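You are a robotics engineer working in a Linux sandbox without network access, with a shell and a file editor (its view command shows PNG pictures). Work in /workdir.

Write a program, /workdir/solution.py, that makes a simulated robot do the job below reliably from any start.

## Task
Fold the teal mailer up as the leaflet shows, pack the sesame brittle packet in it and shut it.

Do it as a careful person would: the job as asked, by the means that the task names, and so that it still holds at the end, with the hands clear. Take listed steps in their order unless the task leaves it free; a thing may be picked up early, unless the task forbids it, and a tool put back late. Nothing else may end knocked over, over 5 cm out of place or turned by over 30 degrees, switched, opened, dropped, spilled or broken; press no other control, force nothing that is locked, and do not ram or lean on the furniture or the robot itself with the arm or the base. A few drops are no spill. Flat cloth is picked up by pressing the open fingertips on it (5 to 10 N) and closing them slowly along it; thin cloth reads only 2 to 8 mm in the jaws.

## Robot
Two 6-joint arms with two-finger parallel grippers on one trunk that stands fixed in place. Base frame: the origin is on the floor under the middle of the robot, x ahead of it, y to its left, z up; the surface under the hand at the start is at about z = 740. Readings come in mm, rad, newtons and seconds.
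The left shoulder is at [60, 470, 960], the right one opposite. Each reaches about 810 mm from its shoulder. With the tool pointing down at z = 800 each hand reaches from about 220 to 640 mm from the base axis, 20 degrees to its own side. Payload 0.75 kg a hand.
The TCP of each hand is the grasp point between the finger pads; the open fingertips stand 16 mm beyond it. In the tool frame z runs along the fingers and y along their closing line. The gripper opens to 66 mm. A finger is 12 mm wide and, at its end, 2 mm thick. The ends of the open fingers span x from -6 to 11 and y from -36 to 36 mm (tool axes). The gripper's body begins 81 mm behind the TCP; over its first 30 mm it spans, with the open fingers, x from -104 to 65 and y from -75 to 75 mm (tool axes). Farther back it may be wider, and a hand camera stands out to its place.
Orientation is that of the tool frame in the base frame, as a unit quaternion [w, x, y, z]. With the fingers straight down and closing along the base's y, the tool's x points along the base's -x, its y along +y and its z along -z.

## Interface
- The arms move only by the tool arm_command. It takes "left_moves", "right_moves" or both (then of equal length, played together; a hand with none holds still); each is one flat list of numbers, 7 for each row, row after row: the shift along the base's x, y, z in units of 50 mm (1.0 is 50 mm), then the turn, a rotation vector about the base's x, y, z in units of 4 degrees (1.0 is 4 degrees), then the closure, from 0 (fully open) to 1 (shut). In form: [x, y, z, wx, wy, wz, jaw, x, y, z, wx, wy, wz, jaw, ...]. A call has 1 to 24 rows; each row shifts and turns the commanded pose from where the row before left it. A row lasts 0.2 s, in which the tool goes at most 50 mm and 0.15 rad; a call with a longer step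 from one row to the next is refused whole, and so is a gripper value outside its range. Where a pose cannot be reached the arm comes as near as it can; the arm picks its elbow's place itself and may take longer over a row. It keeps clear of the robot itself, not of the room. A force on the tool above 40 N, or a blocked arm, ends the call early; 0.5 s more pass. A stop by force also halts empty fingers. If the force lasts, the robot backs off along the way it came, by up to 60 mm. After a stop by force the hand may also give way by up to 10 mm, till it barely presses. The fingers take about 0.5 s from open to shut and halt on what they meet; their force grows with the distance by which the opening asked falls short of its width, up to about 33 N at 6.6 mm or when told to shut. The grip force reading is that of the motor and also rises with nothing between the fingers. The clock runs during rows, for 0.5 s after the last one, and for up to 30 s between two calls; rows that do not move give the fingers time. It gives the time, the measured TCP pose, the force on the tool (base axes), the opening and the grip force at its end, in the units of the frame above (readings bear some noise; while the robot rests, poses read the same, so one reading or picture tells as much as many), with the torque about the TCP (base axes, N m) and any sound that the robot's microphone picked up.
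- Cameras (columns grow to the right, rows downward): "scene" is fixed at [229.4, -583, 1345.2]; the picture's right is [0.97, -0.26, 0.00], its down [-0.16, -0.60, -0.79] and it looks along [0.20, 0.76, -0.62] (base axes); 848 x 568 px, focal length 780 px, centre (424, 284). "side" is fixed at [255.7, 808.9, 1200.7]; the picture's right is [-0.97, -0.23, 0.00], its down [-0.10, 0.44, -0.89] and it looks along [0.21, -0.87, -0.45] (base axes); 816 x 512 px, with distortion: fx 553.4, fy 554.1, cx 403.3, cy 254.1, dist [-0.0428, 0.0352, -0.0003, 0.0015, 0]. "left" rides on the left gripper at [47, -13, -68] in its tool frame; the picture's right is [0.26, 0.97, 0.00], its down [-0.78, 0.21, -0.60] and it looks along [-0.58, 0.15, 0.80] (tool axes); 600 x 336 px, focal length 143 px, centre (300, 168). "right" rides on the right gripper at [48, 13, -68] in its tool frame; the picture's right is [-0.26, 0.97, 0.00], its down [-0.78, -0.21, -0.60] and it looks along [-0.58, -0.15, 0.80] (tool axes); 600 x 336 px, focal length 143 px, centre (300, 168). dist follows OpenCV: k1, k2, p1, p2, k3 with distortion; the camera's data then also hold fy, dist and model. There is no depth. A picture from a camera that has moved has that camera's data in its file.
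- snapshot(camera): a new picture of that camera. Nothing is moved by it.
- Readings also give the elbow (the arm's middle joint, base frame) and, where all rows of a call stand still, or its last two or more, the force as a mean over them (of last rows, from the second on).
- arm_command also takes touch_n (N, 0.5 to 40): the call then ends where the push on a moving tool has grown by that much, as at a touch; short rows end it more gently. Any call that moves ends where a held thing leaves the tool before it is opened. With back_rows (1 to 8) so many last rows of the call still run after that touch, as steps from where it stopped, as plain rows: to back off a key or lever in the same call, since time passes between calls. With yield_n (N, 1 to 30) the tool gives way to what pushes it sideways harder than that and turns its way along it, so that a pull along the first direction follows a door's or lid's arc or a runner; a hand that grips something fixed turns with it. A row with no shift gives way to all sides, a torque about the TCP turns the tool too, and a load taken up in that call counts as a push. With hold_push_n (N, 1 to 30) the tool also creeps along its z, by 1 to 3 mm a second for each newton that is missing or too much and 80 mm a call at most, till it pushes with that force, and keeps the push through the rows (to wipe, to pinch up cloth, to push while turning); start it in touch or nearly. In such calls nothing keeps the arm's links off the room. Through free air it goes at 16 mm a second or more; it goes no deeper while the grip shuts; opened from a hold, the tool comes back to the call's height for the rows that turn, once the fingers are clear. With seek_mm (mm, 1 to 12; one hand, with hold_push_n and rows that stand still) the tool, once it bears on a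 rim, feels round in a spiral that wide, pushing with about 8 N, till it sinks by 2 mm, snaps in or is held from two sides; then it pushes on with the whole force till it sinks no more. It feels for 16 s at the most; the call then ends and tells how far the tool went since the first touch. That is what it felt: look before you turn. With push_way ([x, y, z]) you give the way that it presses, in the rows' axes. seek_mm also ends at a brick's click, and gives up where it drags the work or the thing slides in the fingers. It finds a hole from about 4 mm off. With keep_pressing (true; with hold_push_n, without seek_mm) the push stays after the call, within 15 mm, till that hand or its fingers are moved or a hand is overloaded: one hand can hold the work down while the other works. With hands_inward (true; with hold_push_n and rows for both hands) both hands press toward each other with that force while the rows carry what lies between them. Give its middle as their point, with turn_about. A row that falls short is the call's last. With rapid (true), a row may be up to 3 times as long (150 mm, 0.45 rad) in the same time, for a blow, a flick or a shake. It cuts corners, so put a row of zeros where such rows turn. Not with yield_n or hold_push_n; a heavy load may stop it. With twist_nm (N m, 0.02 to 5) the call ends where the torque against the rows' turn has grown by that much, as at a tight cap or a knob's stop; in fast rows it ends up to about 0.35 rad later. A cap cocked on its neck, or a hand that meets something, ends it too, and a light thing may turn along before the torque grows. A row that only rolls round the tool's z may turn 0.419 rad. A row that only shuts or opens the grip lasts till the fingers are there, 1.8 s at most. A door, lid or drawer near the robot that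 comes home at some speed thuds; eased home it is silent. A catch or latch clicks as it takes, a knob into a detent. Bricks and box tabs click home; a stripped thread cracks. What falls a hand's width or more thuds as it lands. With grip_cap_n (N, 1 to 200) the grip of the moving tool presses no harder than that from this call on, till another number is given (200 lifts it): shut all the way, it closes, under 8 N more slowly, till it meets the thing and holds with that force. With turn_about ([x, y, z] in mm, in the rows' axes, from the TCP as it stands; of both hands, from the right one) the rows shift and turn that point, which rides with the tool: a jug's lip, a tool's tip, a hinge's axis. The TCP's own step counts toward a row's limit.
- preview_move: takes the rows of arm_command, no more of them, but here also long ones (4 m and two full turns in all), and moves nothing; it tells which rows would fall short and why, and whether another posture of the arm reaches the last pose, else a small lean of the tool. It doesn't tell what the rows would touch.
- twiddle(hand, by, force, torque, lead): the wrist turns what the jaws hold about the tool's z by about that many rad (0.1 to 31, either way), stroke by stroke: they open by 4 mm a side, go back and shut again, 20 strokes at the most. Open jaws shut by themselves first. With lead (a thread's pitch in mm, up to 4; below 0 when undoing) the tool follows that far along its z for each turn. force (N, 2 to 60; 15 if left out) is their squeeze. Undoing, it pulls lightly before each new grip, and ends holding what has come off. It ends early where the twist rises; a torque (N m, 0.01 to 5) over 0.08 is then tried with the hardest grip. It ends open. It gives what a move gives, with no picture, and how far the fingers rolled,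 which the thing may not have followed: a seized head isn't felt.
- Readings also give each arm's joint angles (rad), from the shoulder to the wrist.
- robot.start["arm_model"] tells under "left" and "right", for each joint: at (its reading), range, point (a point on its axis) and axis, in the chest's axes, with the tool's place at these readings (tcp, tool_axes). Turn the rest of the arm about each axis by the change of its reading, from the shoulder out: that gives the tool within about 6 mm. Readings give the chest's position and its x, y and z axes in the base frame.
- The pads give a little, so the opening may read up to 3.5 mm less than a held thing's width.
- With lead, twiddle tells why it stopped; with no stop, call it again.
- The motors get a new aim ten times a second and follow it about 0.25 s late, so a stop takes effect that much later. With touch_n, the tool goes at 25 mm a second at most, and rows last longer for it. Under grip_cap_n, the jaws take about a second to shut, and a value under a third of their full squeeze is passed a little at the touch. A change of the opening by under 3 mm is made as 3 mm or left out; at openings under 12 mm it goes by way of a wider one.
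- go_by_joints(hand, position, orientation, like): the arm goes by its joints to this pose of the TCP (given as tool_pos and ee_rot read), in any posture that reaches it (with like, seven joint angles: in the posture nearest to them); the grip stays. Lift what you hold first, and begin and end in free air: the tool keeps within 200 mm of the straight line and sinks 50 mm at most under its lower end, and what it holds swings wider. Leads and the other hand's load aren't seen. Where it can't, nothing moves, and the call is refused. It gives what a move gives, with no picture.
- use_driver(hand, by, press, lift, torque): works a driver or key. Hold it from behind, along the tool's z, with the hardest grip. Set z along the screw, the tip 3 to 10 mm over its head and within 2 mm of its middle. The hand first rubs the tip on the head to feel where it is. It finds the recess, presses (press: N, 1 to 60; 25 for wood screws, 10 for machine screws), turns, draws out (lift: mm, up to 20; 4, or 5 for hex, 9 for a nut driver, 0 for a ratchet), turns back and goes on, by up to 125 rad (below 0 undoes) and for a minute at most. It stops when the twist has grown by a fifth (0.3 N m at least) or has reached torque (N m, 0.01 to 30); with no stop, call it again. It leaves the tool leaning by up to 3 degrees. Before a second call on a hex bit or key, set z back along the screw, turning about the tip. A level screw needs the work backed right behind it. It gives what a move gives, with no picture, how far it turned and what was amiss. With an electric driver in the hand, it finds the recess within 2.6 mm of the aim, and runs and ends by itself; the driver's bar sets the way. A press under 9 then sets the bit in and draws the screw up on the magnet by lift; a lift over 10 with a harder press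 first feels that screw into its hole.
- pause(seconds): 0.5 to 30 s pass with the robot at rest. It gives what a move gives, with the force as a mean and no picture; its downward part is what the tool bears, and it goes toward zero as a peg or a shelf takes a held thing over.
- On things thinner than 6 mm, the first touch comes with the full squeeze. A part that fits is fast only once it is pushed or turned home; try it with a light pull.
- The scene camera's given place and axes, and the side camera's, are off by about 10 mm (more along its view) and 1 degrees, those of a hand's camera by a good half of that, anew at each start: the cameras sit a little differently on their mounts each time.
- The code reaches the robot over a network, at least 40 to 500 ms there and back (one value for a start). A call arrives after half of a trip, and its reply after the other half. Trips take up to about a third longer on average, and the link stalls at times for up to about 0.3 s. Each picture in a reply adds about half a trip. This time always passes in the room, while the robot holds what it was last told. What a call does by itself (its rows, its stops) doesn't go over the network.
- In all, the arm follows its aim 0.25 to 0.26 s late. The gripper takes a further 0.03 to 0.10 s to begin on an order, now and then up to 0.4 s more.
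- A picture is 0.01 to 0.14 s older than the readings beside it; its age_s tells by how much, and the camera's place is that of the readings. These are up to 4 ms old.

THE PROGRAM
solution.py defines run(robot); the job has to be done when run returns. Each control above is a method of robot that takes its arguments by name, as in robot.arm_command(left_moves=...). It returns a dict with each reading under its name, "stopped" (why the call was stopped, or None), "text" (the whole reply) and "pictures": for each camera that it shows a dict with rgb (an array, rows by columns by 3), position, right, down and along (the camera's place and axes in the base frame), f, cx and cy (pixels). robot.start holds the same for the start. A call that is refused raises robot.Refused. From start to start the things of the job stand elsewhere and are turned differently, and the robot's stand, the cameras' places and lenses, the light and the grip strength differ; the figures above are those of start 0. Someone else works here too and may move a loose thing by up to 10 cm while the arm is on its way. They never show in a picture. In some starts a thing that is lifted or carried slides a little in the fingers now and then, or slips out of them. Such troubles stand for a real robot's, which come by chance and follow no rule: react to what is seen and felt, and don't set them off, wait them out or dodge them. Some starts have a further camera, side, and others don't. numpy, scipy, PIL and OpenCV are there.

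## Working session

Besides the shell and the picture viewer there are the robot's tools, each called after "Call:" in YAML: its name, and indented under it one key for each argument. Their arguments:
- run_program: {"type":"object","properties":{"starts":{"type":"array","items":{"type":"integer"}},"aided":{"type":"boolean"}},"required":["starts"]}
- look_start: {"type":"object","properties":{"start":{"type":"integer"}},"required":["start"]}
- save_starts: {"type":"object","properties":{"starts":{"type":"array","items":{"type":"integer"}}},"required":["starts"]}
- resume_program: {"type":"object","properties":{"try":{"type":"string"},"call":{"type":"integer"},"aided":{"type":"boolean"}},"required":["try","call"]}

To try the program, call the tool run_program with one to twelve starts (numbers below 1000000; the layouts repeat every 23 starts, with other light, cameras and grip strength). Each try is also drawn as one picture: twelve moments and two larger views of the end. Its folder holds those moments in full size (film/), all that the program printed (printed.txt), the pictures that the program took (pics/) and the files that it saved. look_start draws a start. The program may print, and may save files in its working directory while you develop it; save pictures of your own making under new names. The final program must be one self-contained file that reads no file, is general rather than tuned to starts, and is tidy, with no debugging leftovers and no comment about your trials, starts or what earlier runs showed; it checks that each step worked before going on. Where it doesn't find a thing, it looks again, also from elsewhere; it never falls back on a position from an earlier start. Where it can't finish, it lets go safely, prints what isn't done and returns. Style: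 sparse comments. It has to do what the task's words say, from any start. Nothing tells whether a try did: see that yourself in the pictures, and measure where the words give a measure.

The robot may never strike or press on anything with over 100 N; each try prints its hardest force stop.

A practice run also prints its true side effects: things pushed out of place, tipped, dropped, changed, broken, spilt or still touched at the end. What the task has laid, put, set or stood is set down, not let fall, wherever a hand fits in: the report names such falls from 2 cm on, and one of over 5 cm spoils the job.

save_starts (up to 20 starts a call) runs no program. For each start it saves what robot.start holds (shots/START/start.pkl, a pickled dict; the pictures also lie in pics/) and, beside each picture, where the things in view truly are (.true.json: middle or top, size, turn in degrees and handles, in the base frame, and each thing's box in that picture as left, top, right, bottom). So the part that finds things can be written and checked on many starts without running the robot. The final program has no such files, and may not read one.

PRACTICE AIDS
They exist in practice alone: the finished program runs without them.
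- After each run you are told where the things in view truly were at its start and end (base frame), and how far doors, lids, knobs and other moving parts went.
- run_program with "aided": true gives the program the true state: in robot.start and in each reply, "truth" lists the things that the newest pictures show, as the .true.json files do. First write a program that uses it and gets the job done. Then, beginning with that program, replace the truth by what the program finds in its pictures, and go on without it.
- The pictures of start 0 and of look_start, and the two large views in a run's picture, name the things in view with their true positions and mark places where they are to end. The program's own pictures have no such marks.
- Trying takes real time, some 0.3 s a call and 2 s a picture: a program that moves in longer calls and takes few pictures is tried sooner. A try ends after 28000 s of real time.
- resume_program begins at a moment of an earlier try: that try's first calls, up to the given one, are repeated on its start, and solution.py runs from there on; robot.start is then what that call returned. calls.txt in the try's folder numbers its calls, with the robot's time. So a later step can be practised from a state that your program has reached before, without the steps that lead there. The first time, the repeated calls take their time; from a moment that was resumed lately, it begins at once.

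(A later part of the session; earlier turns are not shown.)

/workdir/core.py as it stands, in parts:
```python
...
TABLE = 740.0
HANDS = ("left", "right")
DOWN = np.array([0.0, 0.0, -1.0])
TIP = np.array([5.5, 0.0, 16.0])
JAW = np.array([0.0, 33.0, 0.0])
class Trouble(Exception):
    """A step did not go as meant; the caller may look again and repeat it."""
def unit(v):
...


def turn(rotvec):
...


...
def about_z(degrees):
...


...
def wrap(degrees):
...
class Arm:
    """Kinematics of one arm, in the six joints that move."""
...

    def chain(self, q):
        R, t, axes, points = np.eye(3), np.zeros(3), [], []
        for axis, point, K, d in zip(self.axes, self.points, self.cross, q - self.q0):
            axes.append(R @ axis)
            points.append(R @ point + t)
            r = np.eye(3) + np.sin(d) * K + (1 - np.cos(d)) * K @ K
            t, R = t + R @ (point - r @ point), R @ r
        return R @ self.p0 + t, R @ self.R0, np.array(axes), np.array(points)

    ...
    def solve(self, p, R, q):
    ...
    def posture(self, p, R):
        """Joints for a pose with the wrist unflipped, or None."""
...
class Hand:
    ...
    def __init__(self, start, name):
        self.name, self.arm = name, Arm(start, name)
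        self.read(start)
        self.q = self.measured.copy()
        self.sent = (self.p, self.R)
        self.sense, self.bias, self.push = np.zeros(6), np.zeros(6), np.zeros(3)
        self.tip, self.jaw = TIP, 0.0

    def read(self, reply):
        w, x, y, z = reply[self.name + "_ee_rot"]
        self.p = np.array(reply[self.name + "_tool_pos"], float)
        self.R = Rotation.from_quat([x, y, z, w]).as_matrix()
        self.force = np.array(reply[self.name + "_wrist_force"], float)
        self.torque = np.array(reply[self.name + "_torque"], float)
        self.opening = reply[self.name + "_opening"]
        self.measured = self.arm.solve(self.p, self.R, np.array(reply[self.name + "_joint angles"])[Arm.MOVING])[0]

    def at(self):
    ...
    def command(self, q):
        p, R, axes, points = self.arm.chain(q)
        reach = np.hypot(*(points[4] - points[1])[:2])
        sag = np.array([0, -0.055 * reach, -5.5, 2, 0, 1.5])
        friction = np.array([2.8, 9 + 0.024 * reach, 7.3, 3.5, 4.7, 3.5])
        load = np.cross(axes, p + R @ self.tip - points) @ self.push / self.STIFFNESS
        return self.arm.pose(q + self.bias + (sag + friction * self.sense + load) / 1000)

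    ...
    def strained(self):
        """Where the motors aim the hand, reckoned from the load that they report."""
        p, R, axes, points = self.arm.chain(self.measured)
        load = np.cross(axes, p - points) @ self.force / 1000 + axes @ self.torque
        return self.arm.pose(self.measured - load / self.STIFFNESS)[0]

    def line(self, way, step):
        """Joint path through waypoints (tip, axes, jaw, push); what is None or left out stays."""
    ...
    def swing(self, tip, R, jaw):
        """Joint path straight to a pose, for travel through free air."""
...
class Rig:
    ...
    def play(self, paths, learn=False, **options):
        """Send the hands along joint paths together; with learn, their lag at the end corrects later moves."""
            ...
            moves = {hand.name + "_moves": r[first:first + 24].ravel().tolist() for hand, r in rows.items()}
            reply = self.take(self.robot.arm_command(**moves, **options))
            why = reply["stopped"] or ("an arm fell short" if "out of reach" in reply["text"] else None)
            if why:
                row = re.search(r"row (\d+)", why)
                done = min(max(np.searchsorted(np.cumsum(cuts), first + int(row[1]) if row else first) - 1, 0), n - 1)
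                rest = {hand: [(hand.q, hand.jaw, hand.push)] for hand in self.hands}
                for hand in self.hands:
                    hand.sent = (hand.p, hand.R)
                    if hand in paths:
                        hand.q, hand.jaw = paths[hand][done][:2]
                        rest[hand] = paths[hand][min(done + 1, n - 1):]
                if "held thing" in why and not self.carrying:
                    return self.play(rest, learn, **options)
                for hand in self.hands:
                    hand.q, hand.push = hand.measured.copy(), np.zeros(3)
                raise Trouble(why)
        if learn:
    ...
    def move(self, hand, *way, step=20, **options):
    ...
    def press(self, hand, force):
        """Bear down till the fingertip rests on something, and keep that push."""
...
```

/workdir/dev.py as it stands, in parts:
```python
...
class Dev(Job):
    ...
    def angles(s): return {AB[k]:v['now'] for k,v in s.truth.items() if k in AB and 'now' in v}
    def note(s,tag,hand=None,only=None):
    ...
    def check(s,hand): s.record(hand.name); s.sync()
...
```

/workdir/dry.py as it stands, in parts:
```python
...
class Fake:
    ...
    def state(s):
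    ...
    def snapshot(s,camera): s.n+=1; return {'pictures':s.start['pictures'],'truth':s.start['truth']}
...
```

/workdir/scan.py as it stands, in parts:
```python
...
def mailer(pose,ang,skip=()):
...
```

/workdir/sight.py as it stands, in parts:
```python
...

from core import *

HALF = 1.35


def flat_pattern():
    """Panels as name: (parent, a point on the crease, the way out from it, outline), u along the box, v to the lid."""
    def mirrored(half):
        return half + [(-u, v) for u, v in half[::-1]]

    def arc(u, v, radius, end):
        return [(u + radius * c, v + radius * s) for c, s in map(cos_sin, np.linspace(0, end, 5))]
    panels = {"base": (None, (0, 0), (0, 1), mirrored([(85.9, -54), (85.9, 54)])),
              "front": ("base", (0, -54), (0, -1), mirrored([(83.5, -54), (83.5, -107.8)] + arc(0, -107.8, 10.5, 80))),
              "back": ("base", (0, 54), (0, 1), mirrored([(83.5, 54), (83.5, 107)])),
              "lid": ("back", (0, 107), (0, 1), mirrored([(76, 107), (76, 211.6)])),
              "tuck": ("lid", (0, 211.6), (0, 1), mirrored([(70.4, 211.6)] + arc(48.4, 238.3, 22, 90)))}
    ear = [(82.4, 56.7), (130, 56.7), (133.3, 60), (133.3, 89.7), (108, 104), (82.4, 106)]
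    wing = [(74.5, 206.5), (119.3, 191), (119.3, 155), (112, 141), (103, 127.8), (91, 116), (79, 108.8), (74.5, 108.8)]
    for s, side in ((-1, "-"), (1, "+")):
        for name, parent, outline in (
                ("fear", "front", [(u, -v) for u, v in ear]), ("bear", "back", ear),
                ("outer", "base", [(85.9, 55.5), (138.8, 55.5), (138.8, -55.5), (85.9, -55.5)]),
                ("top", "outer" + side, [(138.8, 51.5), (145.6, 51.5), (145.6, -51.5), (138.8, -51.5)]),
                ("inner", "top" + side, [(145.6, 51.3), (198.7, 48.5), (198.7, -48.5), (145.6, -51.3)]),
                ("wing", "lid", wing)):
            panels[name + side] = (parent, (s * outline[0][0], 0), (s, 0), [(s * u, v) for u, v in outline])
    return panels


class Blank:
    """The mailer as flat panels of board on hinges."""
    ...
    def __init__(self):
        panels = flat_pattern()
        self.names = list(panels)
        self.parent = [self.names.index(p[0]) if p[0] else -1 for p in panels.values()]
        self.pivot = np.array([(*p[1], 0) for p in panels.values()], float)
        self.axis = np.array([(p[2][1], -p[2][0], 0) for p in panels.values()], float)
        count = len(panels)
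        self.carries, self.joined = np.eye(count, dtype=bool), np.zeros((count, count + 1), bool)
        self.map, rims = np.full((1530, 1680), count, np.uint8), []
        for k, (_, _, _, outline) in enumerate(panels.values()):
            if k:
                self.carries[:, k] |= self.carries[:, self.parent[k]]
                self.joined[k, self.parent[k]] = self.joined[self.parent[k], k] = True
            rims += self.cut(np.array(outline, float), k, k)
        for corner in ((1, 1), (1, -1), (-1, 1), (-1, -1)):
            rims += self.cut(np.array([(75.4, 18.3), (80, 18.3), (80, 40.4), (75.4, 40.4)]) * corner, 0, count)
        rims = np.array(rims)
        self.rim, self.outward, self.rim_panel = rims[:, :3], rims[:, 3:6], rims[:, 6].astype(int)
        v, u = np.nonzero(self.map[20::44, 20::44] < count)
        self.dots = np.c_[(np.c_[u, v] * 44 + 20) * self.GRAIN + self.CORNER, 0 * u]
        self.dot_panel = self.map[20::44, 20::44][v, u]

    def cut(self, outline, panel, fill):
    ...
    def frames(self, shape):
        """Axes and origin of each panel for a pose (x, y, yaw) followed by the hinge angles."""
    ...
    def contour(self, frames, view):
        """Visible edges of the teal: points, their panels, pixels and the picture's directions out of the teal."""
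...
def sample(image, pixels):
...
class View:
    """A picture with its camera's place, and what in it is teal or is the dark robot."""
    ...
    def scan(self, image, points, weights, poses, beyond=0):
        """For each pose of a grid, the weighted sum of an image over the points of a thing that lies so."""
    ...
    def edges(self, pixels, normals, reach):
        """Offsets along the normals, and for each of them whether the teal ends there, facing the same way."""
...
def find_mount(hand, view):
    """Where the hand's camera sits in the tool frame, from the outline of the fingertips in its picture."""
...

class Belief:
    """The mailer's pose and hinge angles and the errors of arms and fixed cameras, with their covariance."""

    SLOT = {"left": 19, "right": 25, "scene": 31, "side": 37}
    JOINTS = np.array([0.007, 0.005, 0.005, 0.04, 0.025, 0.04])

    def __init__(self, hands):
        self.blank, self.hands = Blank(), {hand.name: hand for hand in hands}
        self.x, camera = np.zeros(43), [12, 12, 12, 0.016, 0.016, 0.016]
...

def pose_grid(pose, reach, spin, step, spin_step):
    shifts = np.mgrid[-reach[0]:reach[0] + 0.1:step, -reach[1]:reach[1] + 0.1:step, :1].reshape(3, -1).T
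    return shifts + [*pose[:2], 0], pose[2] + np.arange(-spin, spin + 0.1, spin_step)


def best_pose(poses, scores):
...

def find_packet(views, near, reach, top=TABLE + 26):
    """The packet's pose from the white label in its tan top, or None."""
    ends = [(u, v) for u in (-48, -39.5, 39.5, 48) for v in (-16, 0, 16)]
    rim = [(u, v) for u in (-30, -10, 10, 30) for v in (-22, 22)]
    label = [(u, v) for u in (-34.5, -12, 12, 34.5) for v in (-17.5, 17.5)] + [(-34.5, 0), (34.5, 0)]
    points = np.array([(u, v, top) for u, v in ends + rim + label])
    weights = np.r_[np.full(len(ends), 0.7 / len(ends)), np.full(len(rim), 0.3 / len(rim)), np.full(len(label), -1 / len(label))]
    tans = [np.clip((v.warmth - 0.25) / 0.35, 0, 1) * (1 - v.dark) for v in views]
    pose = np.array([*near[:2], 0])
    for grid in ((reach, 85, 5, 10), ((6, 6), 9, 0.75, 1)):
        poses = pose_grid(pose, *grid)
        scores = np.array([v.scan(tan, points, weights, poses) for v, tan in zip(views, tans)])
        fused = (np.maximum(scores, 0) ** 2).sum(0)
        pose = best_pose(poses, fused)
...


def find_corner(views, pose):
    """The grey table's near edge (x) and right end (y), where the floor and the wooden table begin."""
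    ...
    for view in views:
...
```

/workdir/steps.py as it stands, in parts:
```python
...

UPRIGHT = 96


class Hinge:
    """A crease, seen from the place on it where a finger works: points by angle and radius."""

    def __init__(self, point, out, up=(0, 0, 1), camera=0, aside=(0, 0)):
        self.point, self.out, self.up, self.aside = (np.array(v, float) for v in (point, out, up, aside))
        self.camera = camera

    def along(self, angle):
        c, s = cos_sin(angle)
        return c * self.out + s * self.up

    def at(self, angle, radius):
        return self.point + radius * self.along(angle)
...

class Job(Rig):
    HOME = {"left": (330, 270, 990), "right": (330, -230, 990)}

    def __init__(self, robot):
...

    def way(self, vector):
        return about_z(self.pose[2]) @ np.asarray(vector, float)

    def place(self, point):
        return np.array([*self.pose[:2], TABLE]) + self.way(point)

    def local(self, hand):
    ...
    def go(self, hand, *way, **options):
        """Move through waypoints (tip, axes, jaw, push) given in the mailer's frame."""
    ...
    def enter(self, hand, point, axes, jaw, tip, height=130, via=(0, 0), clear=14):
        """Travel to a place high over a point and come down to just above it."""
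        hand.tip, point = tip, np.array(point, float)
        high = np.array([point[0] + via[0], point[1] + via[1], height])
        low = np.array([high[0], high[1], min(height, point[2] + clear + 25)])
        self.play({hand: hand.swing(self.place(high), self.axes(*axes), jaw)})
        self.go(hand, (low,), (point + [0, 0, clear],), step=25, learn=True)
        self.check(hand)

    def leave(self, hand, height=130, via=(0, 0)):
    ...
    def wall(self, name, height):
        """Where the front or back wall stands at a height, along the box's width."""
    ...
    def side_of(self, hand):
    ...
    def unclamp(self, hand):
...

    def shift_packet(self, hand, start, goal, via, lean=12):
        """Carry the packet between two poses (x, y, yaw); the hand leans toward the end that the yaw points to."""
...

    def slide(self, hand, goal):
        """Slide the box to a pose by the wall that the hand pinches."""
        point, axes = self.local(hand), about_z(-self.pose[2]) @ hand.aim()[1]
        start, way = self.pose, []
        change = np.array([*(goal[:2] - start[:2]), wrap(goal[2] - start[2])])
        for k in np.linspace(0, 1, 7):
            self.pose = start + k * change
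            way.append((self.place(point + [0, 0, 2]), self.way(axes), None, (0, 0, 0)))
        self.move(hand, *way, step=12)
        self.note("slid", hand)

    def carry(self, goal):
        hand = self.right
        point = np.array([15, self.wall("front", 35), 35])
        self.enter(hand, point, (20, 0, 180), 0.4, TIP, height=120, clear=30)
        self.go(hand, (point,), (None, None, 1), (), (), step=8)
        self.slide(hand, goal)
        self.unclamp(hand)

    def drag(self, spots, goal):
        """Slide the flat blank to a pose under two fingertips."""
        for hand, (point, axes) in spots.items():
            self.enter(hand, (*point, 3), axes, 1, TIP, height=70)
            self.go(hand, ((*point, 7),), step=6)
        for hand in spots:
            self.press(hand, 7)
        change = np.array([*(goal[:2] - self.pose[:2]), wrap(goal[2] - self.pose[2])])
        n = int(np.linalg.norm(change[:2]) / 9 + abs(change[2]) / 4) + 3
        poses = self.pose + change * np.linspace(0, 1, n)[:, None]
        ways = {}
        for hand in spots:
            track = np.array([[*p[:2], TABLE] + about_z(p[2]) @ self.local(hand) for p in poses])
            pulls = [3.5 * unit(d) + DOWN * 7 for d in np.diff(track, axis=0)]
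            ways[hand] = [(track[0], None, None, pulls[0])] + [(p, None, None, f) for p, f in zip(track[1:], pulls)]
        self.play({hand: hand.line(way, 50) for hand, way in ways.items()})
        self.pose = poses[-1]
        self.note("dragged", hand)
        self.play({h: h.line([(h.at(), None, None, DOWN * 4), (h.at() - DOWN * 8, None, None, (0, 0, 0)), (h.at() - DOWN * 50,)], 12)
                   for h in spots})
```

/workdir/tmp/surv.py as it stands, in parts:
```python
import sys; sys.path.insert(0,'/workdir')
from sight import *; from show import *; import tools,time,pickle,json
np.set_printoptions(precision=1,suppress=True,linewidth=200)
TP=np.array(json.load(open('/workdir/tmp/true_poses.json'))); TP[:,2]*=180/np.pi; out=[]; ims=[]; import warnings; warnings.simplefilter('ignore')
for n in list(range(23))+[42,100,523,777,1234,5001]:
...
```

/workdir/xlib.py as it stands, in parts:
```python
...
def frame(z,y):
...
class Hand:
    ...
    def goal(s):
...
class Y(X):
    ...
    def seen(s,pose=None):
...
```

```bash
cd /workdir && python3 - <<'EOF'
s=open('core.py').read()
s=s.replace("TIP = np.array([5.5, 0.0, 16.0])","TIP = np.array([3.3, 0.0, 16.0])")
s=s.replace('''        self.name, self.arm = name, Arm(start, name)
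        self.read(start)
        self.q = self.measured.copy()
        self.sent = (self.p, self.R)''','''        self.name, self.arm, self.error = name, Arm(start, name), np.zeros(6)
        self.read(start)
        self.q, self.sent = self.measured.copy(), self.reading''')
s=s.replace('''        self.p = np.array(reply[self.name + "_tool_pos"], float)
        self.R = Rotation.from_quat([x, y, z, w]).as_matrix()
''','''        self.reading = np.array(reply[self.name + "_tool_pos"], float), Rotation.from_quat([x, y, z, w]).as_matrix()
''')
s=s.replace('''        self.measured = self.arm.solve(self.p, self.R, np.array(reply[self.name + "_joint angles"])[Arm.MOVING])[0]
''','''        self.joints = self.arm.solve(*self.reading, np.array(reply[self.name + "_joint angles"])[Arm.MOVING])[0]
        self.measured = self.joints + self.error
        self.p, self.R = self.arm.pose(self.measured)

    def correct(self, error):
        """Take the joints to lie this far from their readings."""
        self.q, self.error, self.measured = self.q + error - self.error, error, self.joints + error
        self.p, self.R = self.arm.pose(self.measured)
''')
s=s.replace("return self.arm.pose(q + self.bias + (sag","return self.arm.pose(q - self.error + self.bias + (sag")
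s=s.replace('''        p, R, axes, points = self.arm.chain(self.measured)
        load = np.cross(axes, p - points) @ self.force / 1000 + axes @ self.torque
        return self.arm.pose(self.measured - load''','''        p, R, axes, points = self.arm.chain(self.joints)
        load = np.cross(axes, p - points) @ self.force / 1000 + axes @ self.torque
        return self.arm.pose(self.joints - load''')
s=s.replace("                    hand.sent = (hand.p, hand.R)\n","                    hand.sent = hand.reading\n")
s=s.replace('''    def chain(self, q):''','''    def ease(self, p, R):
        """How many degrees a pose lies from the limits of wrist and elbow."""
        q = self.posture(p, R)
        if q is None:
            return -90
        return min(np.degrees(q[4]) - 19, 165 - abs(np.degrees(q[5])), np.degrees(1.1 - q[1]), np.degrees(self.range[2, 1] - q[2]) - 12)

    def chain(self, q):''')
open('core.py','w').write(s)

s=open('sight.py').read()
for a,b in (('"fear", "front"','"front ear", "front"'),('"bear", "back"','"back ear", "back"'),('"outer" + side','side + "outer"'),('"top" + side','side + "top"'),('panels[name + side]','panels[side + name]'),('((-1, "-"), (1, "+"))','((-1, "left "), (1, "right "))')): assert a in s; s=s.replace(a,b)
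s=s.replace('''        v, u = np.nonzero(self.map[20::44, 20::44] < count)
        self.dots = np.c_[(np.c_[u, v] * 44 + 20) * self.GRAIN + self.CORNER, 0 * u]
        self.dot_panel = self.map[20::44, 20::44][v, u]
''','''        coarse = self.map[20::44, 20::44]
        v, u = np.nonzero(coarse < count)
        self.dots, self.dot_panel = np.c_[(np.c_[u, v] * 44 + 20) * self.GRAIN + self.CORNER, 0 * u], coarse[v, u]
        solid = cv2.morphologyEx(np.pad(coarse < count, 4).astype("u1"), cv2.MORPH_CLOSE, np.ones((3, 3)))
        self.inner_dots = self.dots[cv2.erode(solid, np.ones((5, 5)))[v + 4, u + 4] > 0]
''')
a=s.index('class Belief:'); b=s.index('def pose_grid')
s=s[:a]+'''class Fit:
    """A state fitted to pictures, with how much of each panel's edge was expected in them and how much found."""

    def __init__(self, x, cov, found, expected):
        self.x, self.cov, self.found, self.expected = x, cov, found, expected
        self.share, self.score = (found.sum() + 4) / (expected.sum() + 6), 1.6 * found.sum() - 0.6 * expected.sum()


class Belief:
    """The mailer's pose and hinge angles and the errors of arms and fixed cameras, with their covariance."""

    SLOTS = {"left": (19, 43), "right": (25, 49), "scene": (31,), "side": (37,)}
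    JOINTS = np.array([7, 5, 5, 40, 25, 40]) / 1000
    PLAY = np.array([1.5, 3, 4, 6, 6, 6]) / 1000

    def __init__(self, hands):
        self.blank, self.hands = Blank(), {hand.name: hand for hand in hands}
        self.x = np.r_[400, 130, np.zeros(17), [0, -0.006, -0.006, 0, 0.014, 0] * 2, np.zeros(24)]
        camera = [12, 12, 12, 0.016, 0.016, 0.016]
        self.cov = np.diag(np.r_[15, 15, 4, np.full(16, 0.3), self.JOINTS, self.JOINTS, camera, camera, self.PLAY, self.PLAY] ** 2)
        self.last_joints = {hand.name: hand.joints for hand in hands}

    def index(self, hinge):
        return self.blank.names.index(hinge) + 2

    def error(self, name, x):
        return sum(x[slot:slot + 6] for slot in self.SLOTS[name])

    def expect(self, hinge, angle, spread):
        i = self.index(hinge)
        self.cov[i], self.cov[:, i] = 0, 0
        self.x[i], self.cov[i, i] = angle, spread ** 2

    def loosen(self, shift, hinges=0.0):
        """Allow for the mailer having slid by about so many mm, and its creased hinges having turned a little."""
        spread = np.r_[shift, shift, 0.4 * shift, hinges * np.where(np.abs(self.x[3:19]) > 3, 1, 0.15)]
        self.cov[:19, :19] += np.diag(spread ** 2)

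    def forget_play(self, hand):
        """The part of an arm's error that depends on its posture holds only near where it was seen."""
        slot, keep = self.SLOTS[hand.name][1], np.ones(len(self.x))
        kept = keep[slot:slot + 6] = 0.9 * np.exp(-np.linalg.norm(hand.joints - self.last_joints[hand.name]) / 0.8)
        self.x, self.cov = self.x * keep, self.cov * keep * keep[:, None]
        self.cov[slot:slot + 6, slot:slot + 6] += np.diag((1 - kept ** 2) * self.PLAY ** 2)
        self.last_joints[hand.name] = hand.joints

    def adopt(self, fit):
        self.x, self.cov = fit.x.copy(), fit.cov.copy()
        for name, hand in self.hands.items():
            hand.correct(self.error(name, self.x))

    def aim(self, view, x):
        """Put a view's camera where a state has it; gives its turning and sliding with each of its six errors."""
        error = self.error(view.name, x)
        if view.name in self.hands:
            hand = self.hands[view.name]
            p, R, axes, points = hand.arm.chain(view.joints + error)
            view.eye, view.axes = p + R @ hand.mount[0], R @ hand.mount[1]
            return axes, np.cross(points, axes)
        view.eye, view.axes = view.given[0] + error[:3], turn(error[3:]) @ view.given[1]
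        return np.r_[np.zeros((3, 3)), np.eye(3)], np.r_[np.eye(3), np.cross(view.eye, np.eye(3))]

    def measure(self, view, x):
        """The mailer's edges in a view, and how many pixels each moves with each number of the state."""
        blank, (spins, slides) = self.blank, self.aim(view, x)
        R, t = frames = blank.frames(x)
        points, panels, pixels, normals, spacing = blank.contour(frames, view)
        slope = np.stack([((view.pixels(points + d * 0.1) - pixels) * normals).sum(1) / 0.1 for d in np.eye(3)], 1)
        moment, J = np.cross(points, slope), np.zeros((len(points), len(x)))
        axes, pivots = np.einsum("nij,nj->ni", R, blank.axis), np.einsum("nij,nj->ni", R, blank.pivot) + t
        axes[0] = -DOWN
        J[:, :2] = slope[:, :2]
        J[:, 2:19] = np.radians(moment @ axes.T + slope @ np.cross(pivots, axes).T) * blank.carries[:, panels].T
        for slot in self.SLOTS[view.name]:
            J[:, slot:slot + 6] = -moment @ spins.T - slope @ slides.T
        noise = np.hypot(0.5, 0.5 * np.linalg.norm(slope, axis=1))
        return pixels, normals, J, noise, np.minimum(spacing / 6, 1), panels

    def refine(self, views, x, narrowing=(1, 0.7, 0.5, 0.35, 0.22, 0.14, 0.08, 0.04, 0)):
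        """Draw the model's edges onto the pictures', from a first guess, with the belief as the prior."""
        prior, count = np.linalg.inv(self.cov), len(self.blank.names)
        for share in narrowing:
            A, b, found, expected = prior.copy(), prior @ (self.x - x), np.zeros(count), np.zeros(count)
            for view in views:
                pixels, normals, J, noise, weight, panels = self.measure(view, x)
                if len(J):
                    spread = np.hypot(noise, np.minimum(share * np.sqrt(((J @ self.cov) * J).sum(1)), 16))
                    offsets, ends = view.edges(pixels, normals, int(min(2.5 * spread.max(), 36)) + 1)
                    odds = ends * np.exp(-0.5 * (offsets / spread[:, None]) ** 2)
                    miss, trust = (odds * offsets).sum(1) / (odds.sum(1) + 1e-9), odds.sum(1) / (odds.sum(1) + 0.05)
                    w = weight * trust / (6 * noise ** 2 + spread ** 2)
                    A, b = A + J.T @ (J * w[:, None]), b + J.T @ (w * miss)
                    hit, clear = odds.max(1) > 0.15, sample(view.dark, (pixels + 2 * normals)[None])[0] < 0.5
                    found += np.bincount(panels, weight * hit, count)
                    expected += np.bincount(panels, weight * (hit | clear), count)
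            x = x + np.linalg.solve(A, b)
        return Fit(x, np.linalg.inv(A), found, expected)

    def confirms(self, fit, hinge):
        i = self.index(hinge)
        carried = self.blank.carries[i - 2]
        return fit.cov[i, i] < 16 and fit.found[carried].sum() > 0.55 * fit.expected[carried].sum() + 1

    def sweep(self, views, x, hinge):
        """The state with the angle of one hinge that the pictures bear out best."""
        i, tries = self.index(hinge), []
        for angle in sorted(np.arange(-70, 171, 8), key=lambda a: abs(a - x[i])):
            self.expect(hinge, angle, 4)
            self.x[3:19] = np.where(np.arange(3, 19) == i, angle, x[3:19])
            tries.append((self.refine(views, self.x, (0.6,)).score - 0.02 * abs(angle - x[i]), self.x.copy()))
        self.x = max(tries, key=lambda t: t[0])[1]
        return self.x

    def search(self, views, x, reach, spin, step):
        """The state with the pose, near its own, at which the mailer lies best on what is teal in the pictures."""
        blank, poses = self.blank, pose_grid(x, reach, spin, step, 0.7 * step)
        R, t = (f[blank.dot_panel[::5]] for f in blank.frames(np.r_[0, 0, 0, x[3:]]))
        dots = np.einsum("nij,nj->ni", R, blank.dots[::5]) + t
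        for view in views:
            self.aim(view, x)
        scores = sum(v.scan(np.maximum(v.teal, 0.7 * v.dark), dots, np.ones(len(dots)), poses, 0.7) for v in views)
        return np.r_[best_pose(poses, scores), x[3:]]


'''+s[b:]
a=s.index('    tans = [np.clip'); b=s.index('def find_corner')
s=s[:a]+'''    best = (least, None)
    for view in views:
        tan, pose = np.clip((view.warmth - 0.25) / 0.35, 0, 1) * (1 - view.dark), np.array([*near[:2], 0])
        for grid in ((reach, 85, 4, 10), ((6, 6), 9, 0.75, 1)):
            poses = pose_grid(pose, *grid)
            scores = view.scan(tan, points, weights, poses)
            pose = best_pose(poses, scores)
        best = max(best, (scores.max(), pose), key=lambda b: b[0])
    return best[1]


'''+s[b:]
s=s.replace("def find_packet(views, near, reach, top=TABLE + 26):","def find_packet(views, near, reach, least=0.4, top=TABLE + 26):")
open('sight.py','w').write(s)

s=open('steps.py').read()
s=s.replace("from core import *\n\n\n","from sight import *\n\n")
a=s.index('class Job(Rig):'); b=s.index('    def way(self')
s=s[:a]+'''class Watcher(Rig):
    """Keeps track of the mailer through all cameras."""

    def __init__(self, robot):
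        super().__init__(robot)
        self.belief, self.cameras = Belief(self.hands), list(robot.start["pictures"])
        for hand in self.hands:
            hand.mount = find_mount(hand, View(hand.name, robot.start["pictures"][hand.name]))
        self.doubts = {}

    @property
    def pose(self):
        return self.belief.x[:3].copy()

    def angle(self, hinge):
        return self.belief.x[self.belief.index(hinge)]

    def off(self, pose):
        """How far the mailer lies from a pose, a degree counting as 2.5 mm."""
        return max(np.linalg.norm(self.pose[:2] - pose[:2]), 2.5 * abs(wrap(self.pose[2] - pose[2])))

    def expect(self, angles, spread=7):
        """Hinges should now stand at these angles; the next inspection finds out whether they do."""
        for hinge, angle in angles.items():
            self.doubts.setdefault(hinge, self.angle(hinge))
            self.belief.expect(hinge, angle, spread)

    def views(self, cameras):
        views = []
        for name in cameras:
            views.append(View(name, self.robot.snapshot(camera=name)["pictures"][name]))
            if name in HANDS:
                views[-1].joints = self.belief.hands[name].joints
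                self.belief.forget_play(self.belief.hands[name])
            self.belief.aim(views[-1], self.belief.x)
        return views

    def look(self, hand):
        """Set a hand right by its own picture of the mailer."""
        self.belief.loosen(0.7, 1)
        fit = self.belief.refine(self.views([hand.name]), self.belief.x)
        self.note("look", hand, fit)
        if fit.share < 0.5:
            raise Trouble("the mailer is not where it was")
        self.belief.adopt(fit)

    def inspect(self, reach=(120, 120), spin=45):
        """Find the mailer and the hinges in doubt in all cameras, searching where they are not as expected."""
        belief, views = self.belief, self.views(self.cameras)
        belief.loosen(3, 2)
        fit = belief.refine(views, belief.x)
        if fit.share < 0.68:
            belief.loosen(15)
            belief.x = belief.search(views, belief.search(views, belief.x, reach, spin, 14), (15, 15), 9, 5)
            fit = max(fit, belief.refine(views, belief.refine(views, belief.x).x), key=lambda f: f.score)
        hinges = sorted(self.doubts, key=belief.index)
        if not all(belief.confirms(fit, hinge) for hinge in hinges):
            self.note("doubt " + str([h for h in hinges if not belief.confirms(fit, h)]), None, fit)
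            first = fit
            for guess in ({}, self.doubts):
                belief.adopt(first)
                for hinge in hinges:
                    belief.expect(hinge, guess.get(hinge, self.angle(hinge)), 6)
                belief.loosen(1.5)
                for hinge in hinges:
                    belief.sweep(views, belief.x.copy(), hinge)
                other = belief.refine(views, belief.x)
                fit = other if other.score > max(fit.score, first.score + 4) else fit
        self.note("inspect", None, fit)
        if fit.share < 0.5:
            raise Trouble("the mailer cannot be made out")
        belief.adopt(fit)
        self.doubts = {}
        for view in views:
            belief.aim(view, belief.x)
        return views


class Folder(Watcher):
    """The moves of the hands on the mailer; points and axes are in the mailer's frame."""

    HOME = {"left": (330, 270, 990), "right": (330, -230, 990)}

'''+s[b:]
s=s.replace('''        high = np.array([point[0] + via[0], point[1] + via[1], height])
        low = np.array([high[0], high[1], min(height, point[2] + clear + 25)])
        self.play({hand: hand.swing(self.place(high), self.axes(*axes), jaw)})
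        self.go(hand, (low,), (point + [0, 0, clear],), step=25, learn=True)
        self.check(hand)
''','''        high, pose = np.array([point[0] + via[0], point[1] + via[1], height]), self.pose
        low = np.array([high[0], high[1], min(height, point[2] + clear + 25)])
        self.play({hand: hand.swing(self.place(high), self.axes(*axes), jaw)})
        self.look(hand)
        if self.off(pose) > 20:
            raise Trouble("the mailer has moved")
        self.go(hand, (low, axes), (point + [0, 0, clear],), step=25, learn=True)
        self.look(hand)
''')
import re
s=re.sub(r'self\.angle\[([^\]]+)\]',r'self.angle(\1)',s)
a=s.index('    def shift_packet')
s=s[:a]+'''    def slide(self, hand, goal):
        """Slide the box to a pose by the wall that the hand pinches."""
        point, axes = self.local(hand) + [0, 0, 2], about_z(-self.pose[2]) @ hand.aim()[1]
        poses = between(self.pose, goal, 7)
        self.move(hand, *[(laid(pose, point), about_z(pose[2]) @ axes, None, (0, 0, 0)) for pose in poses], step=12)
        self.belief.x[:3] = goal
        self.belief.loosen(6)
        self.note("slid", hand)

    def carry(self, goal):
        hand = self.right
        point = np.array([15, self.wall("front", 35), 35])
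        self.enter(hand, point, (20, 0, 180), 0.4, TIP, height=120, clear=30)
        self.go(hand, ((15, self.wall("front", 35), 35),), (None, None, 1), (), (), step=8)
        self.slide(hand, goal)
        self.unclamp(hand)

    def drag(self, goal, near_edge):
        """Slide the flat blank to a pose under two fingertips; they creep on it, so they go a quarter farther."""
        poses = between(self.pose, goal, 6, 1.25)
        tracks = np.array([laid(pose, self.belief.blank.inner_dots) for pose in poses])[..., :2]
        middles = np.array([laid(pose, MIDDLE) for pose in poses])[:, None, :2]
        for hand in self.hands:
            aside = ((middles - tracks)[..., 1] * self.side_of(hand)).min(0)
            far = np.linalg.norm(tracks - hand.arm.points[0, :2], axis=2).max(0)
            merit = (np.minimum(aside, 125) - 0.4 * np.abs(tracks[..., 0] - max(390, near_edge + 70)).max(0)
                     - 0.3 * np.maximum(far - 620, 0) - 5 * np.maximum(near_edge + 25 - tracks[..., 0], 0).max(0))
            best = merit.argmax()
            lean = unit(hand.arm.points[0, :2] - tracks[:, best].mean(0)) * np.interp(far[best], (400, 600, 800), (0, 18, 36))
            lean = about_z(-self.pose[2]) @ [lean[0], lean[1] - 10 * self.side_of(hand), 0]
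            spot = self.belief.blank.inner_dots[best]
            self.enter(hand, spot + [0, 0, 3], (*lean[:2], 180 - self.pose[2]), 1, TIP, height=80)
            self.go(hand, (spot + [0, 0, 7],), step=6)
        for hand in self.hands:
            self.press(hand, 7)
        poses, paths = between(self.pose, goal, int(self.off(goal) / 8) + 4, 1.25), {}
        for hand in self.hands:
            track = np.array([laid(pose, self.local(hand)) for pose in poses])
            pulls = [3.5 * unit(d + 1e-6) + DOWN * 7 for d in np.diff(track, axis=0)]
            paths[hand] = hand.line([(p, None, None, f) for p, f in zip(track, pulls[:1] + pulls)], 50)
        self.play(paths)
        self.belief.x[:3] = goal
        self.belief.loosen(10)
        self.note("dragged", hand)
        self.play({h: h.line([(h.at(), None, None, DOWN * 4), (h.at() - DOWN * 8, None, None, (0, 0, 0)), (h.at() - DOWN * 150,)], 20)
                   for h in self.hands})
'''
s=s.replace('''UPRIGHT = 96
''','''UPRIGHT = 96
MIDDLE = np.array([0, 45.0, 0])


def laid(pose, points):
    """Where points of a thing lie when it has this pose on the table."""
    return np.asarray(points, float) @ about_z(pose[2]).T + [*pose[:2], TABLE]


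def between(start, goal, count, share=1.0):
    """Poses on the way from one to another, turning about the blank's middle."""
    first, last, spin = laid(start, MIDDLE), laid(goal, MIDDLE), wrap(goal[2] - start[2])
    return [np.r_[(first + k * (last - first) - about_z(start[2] + k * spin) @ MIDDLE)[:2], start[2] + k * spin]
            for k in np.linspace(0, share, count)]
''')
s=s.replace("        return np.array([*self.pose[:2], TABLE]) + self.way(point)","        return laid(self.pose, point)")
open('steps.py','w').write(s)
EOF
grep -n "hinge.point\|self.pose = " steps.py | head
```

```text
186:        hinge.point[2] = self.local(hand)[2]
190:        r = (self.local(hand) - hinge.point) @ hinge.out
191:        hinge.point[:2] = (self.local(hand) - r * hinge.out)[:2]
```

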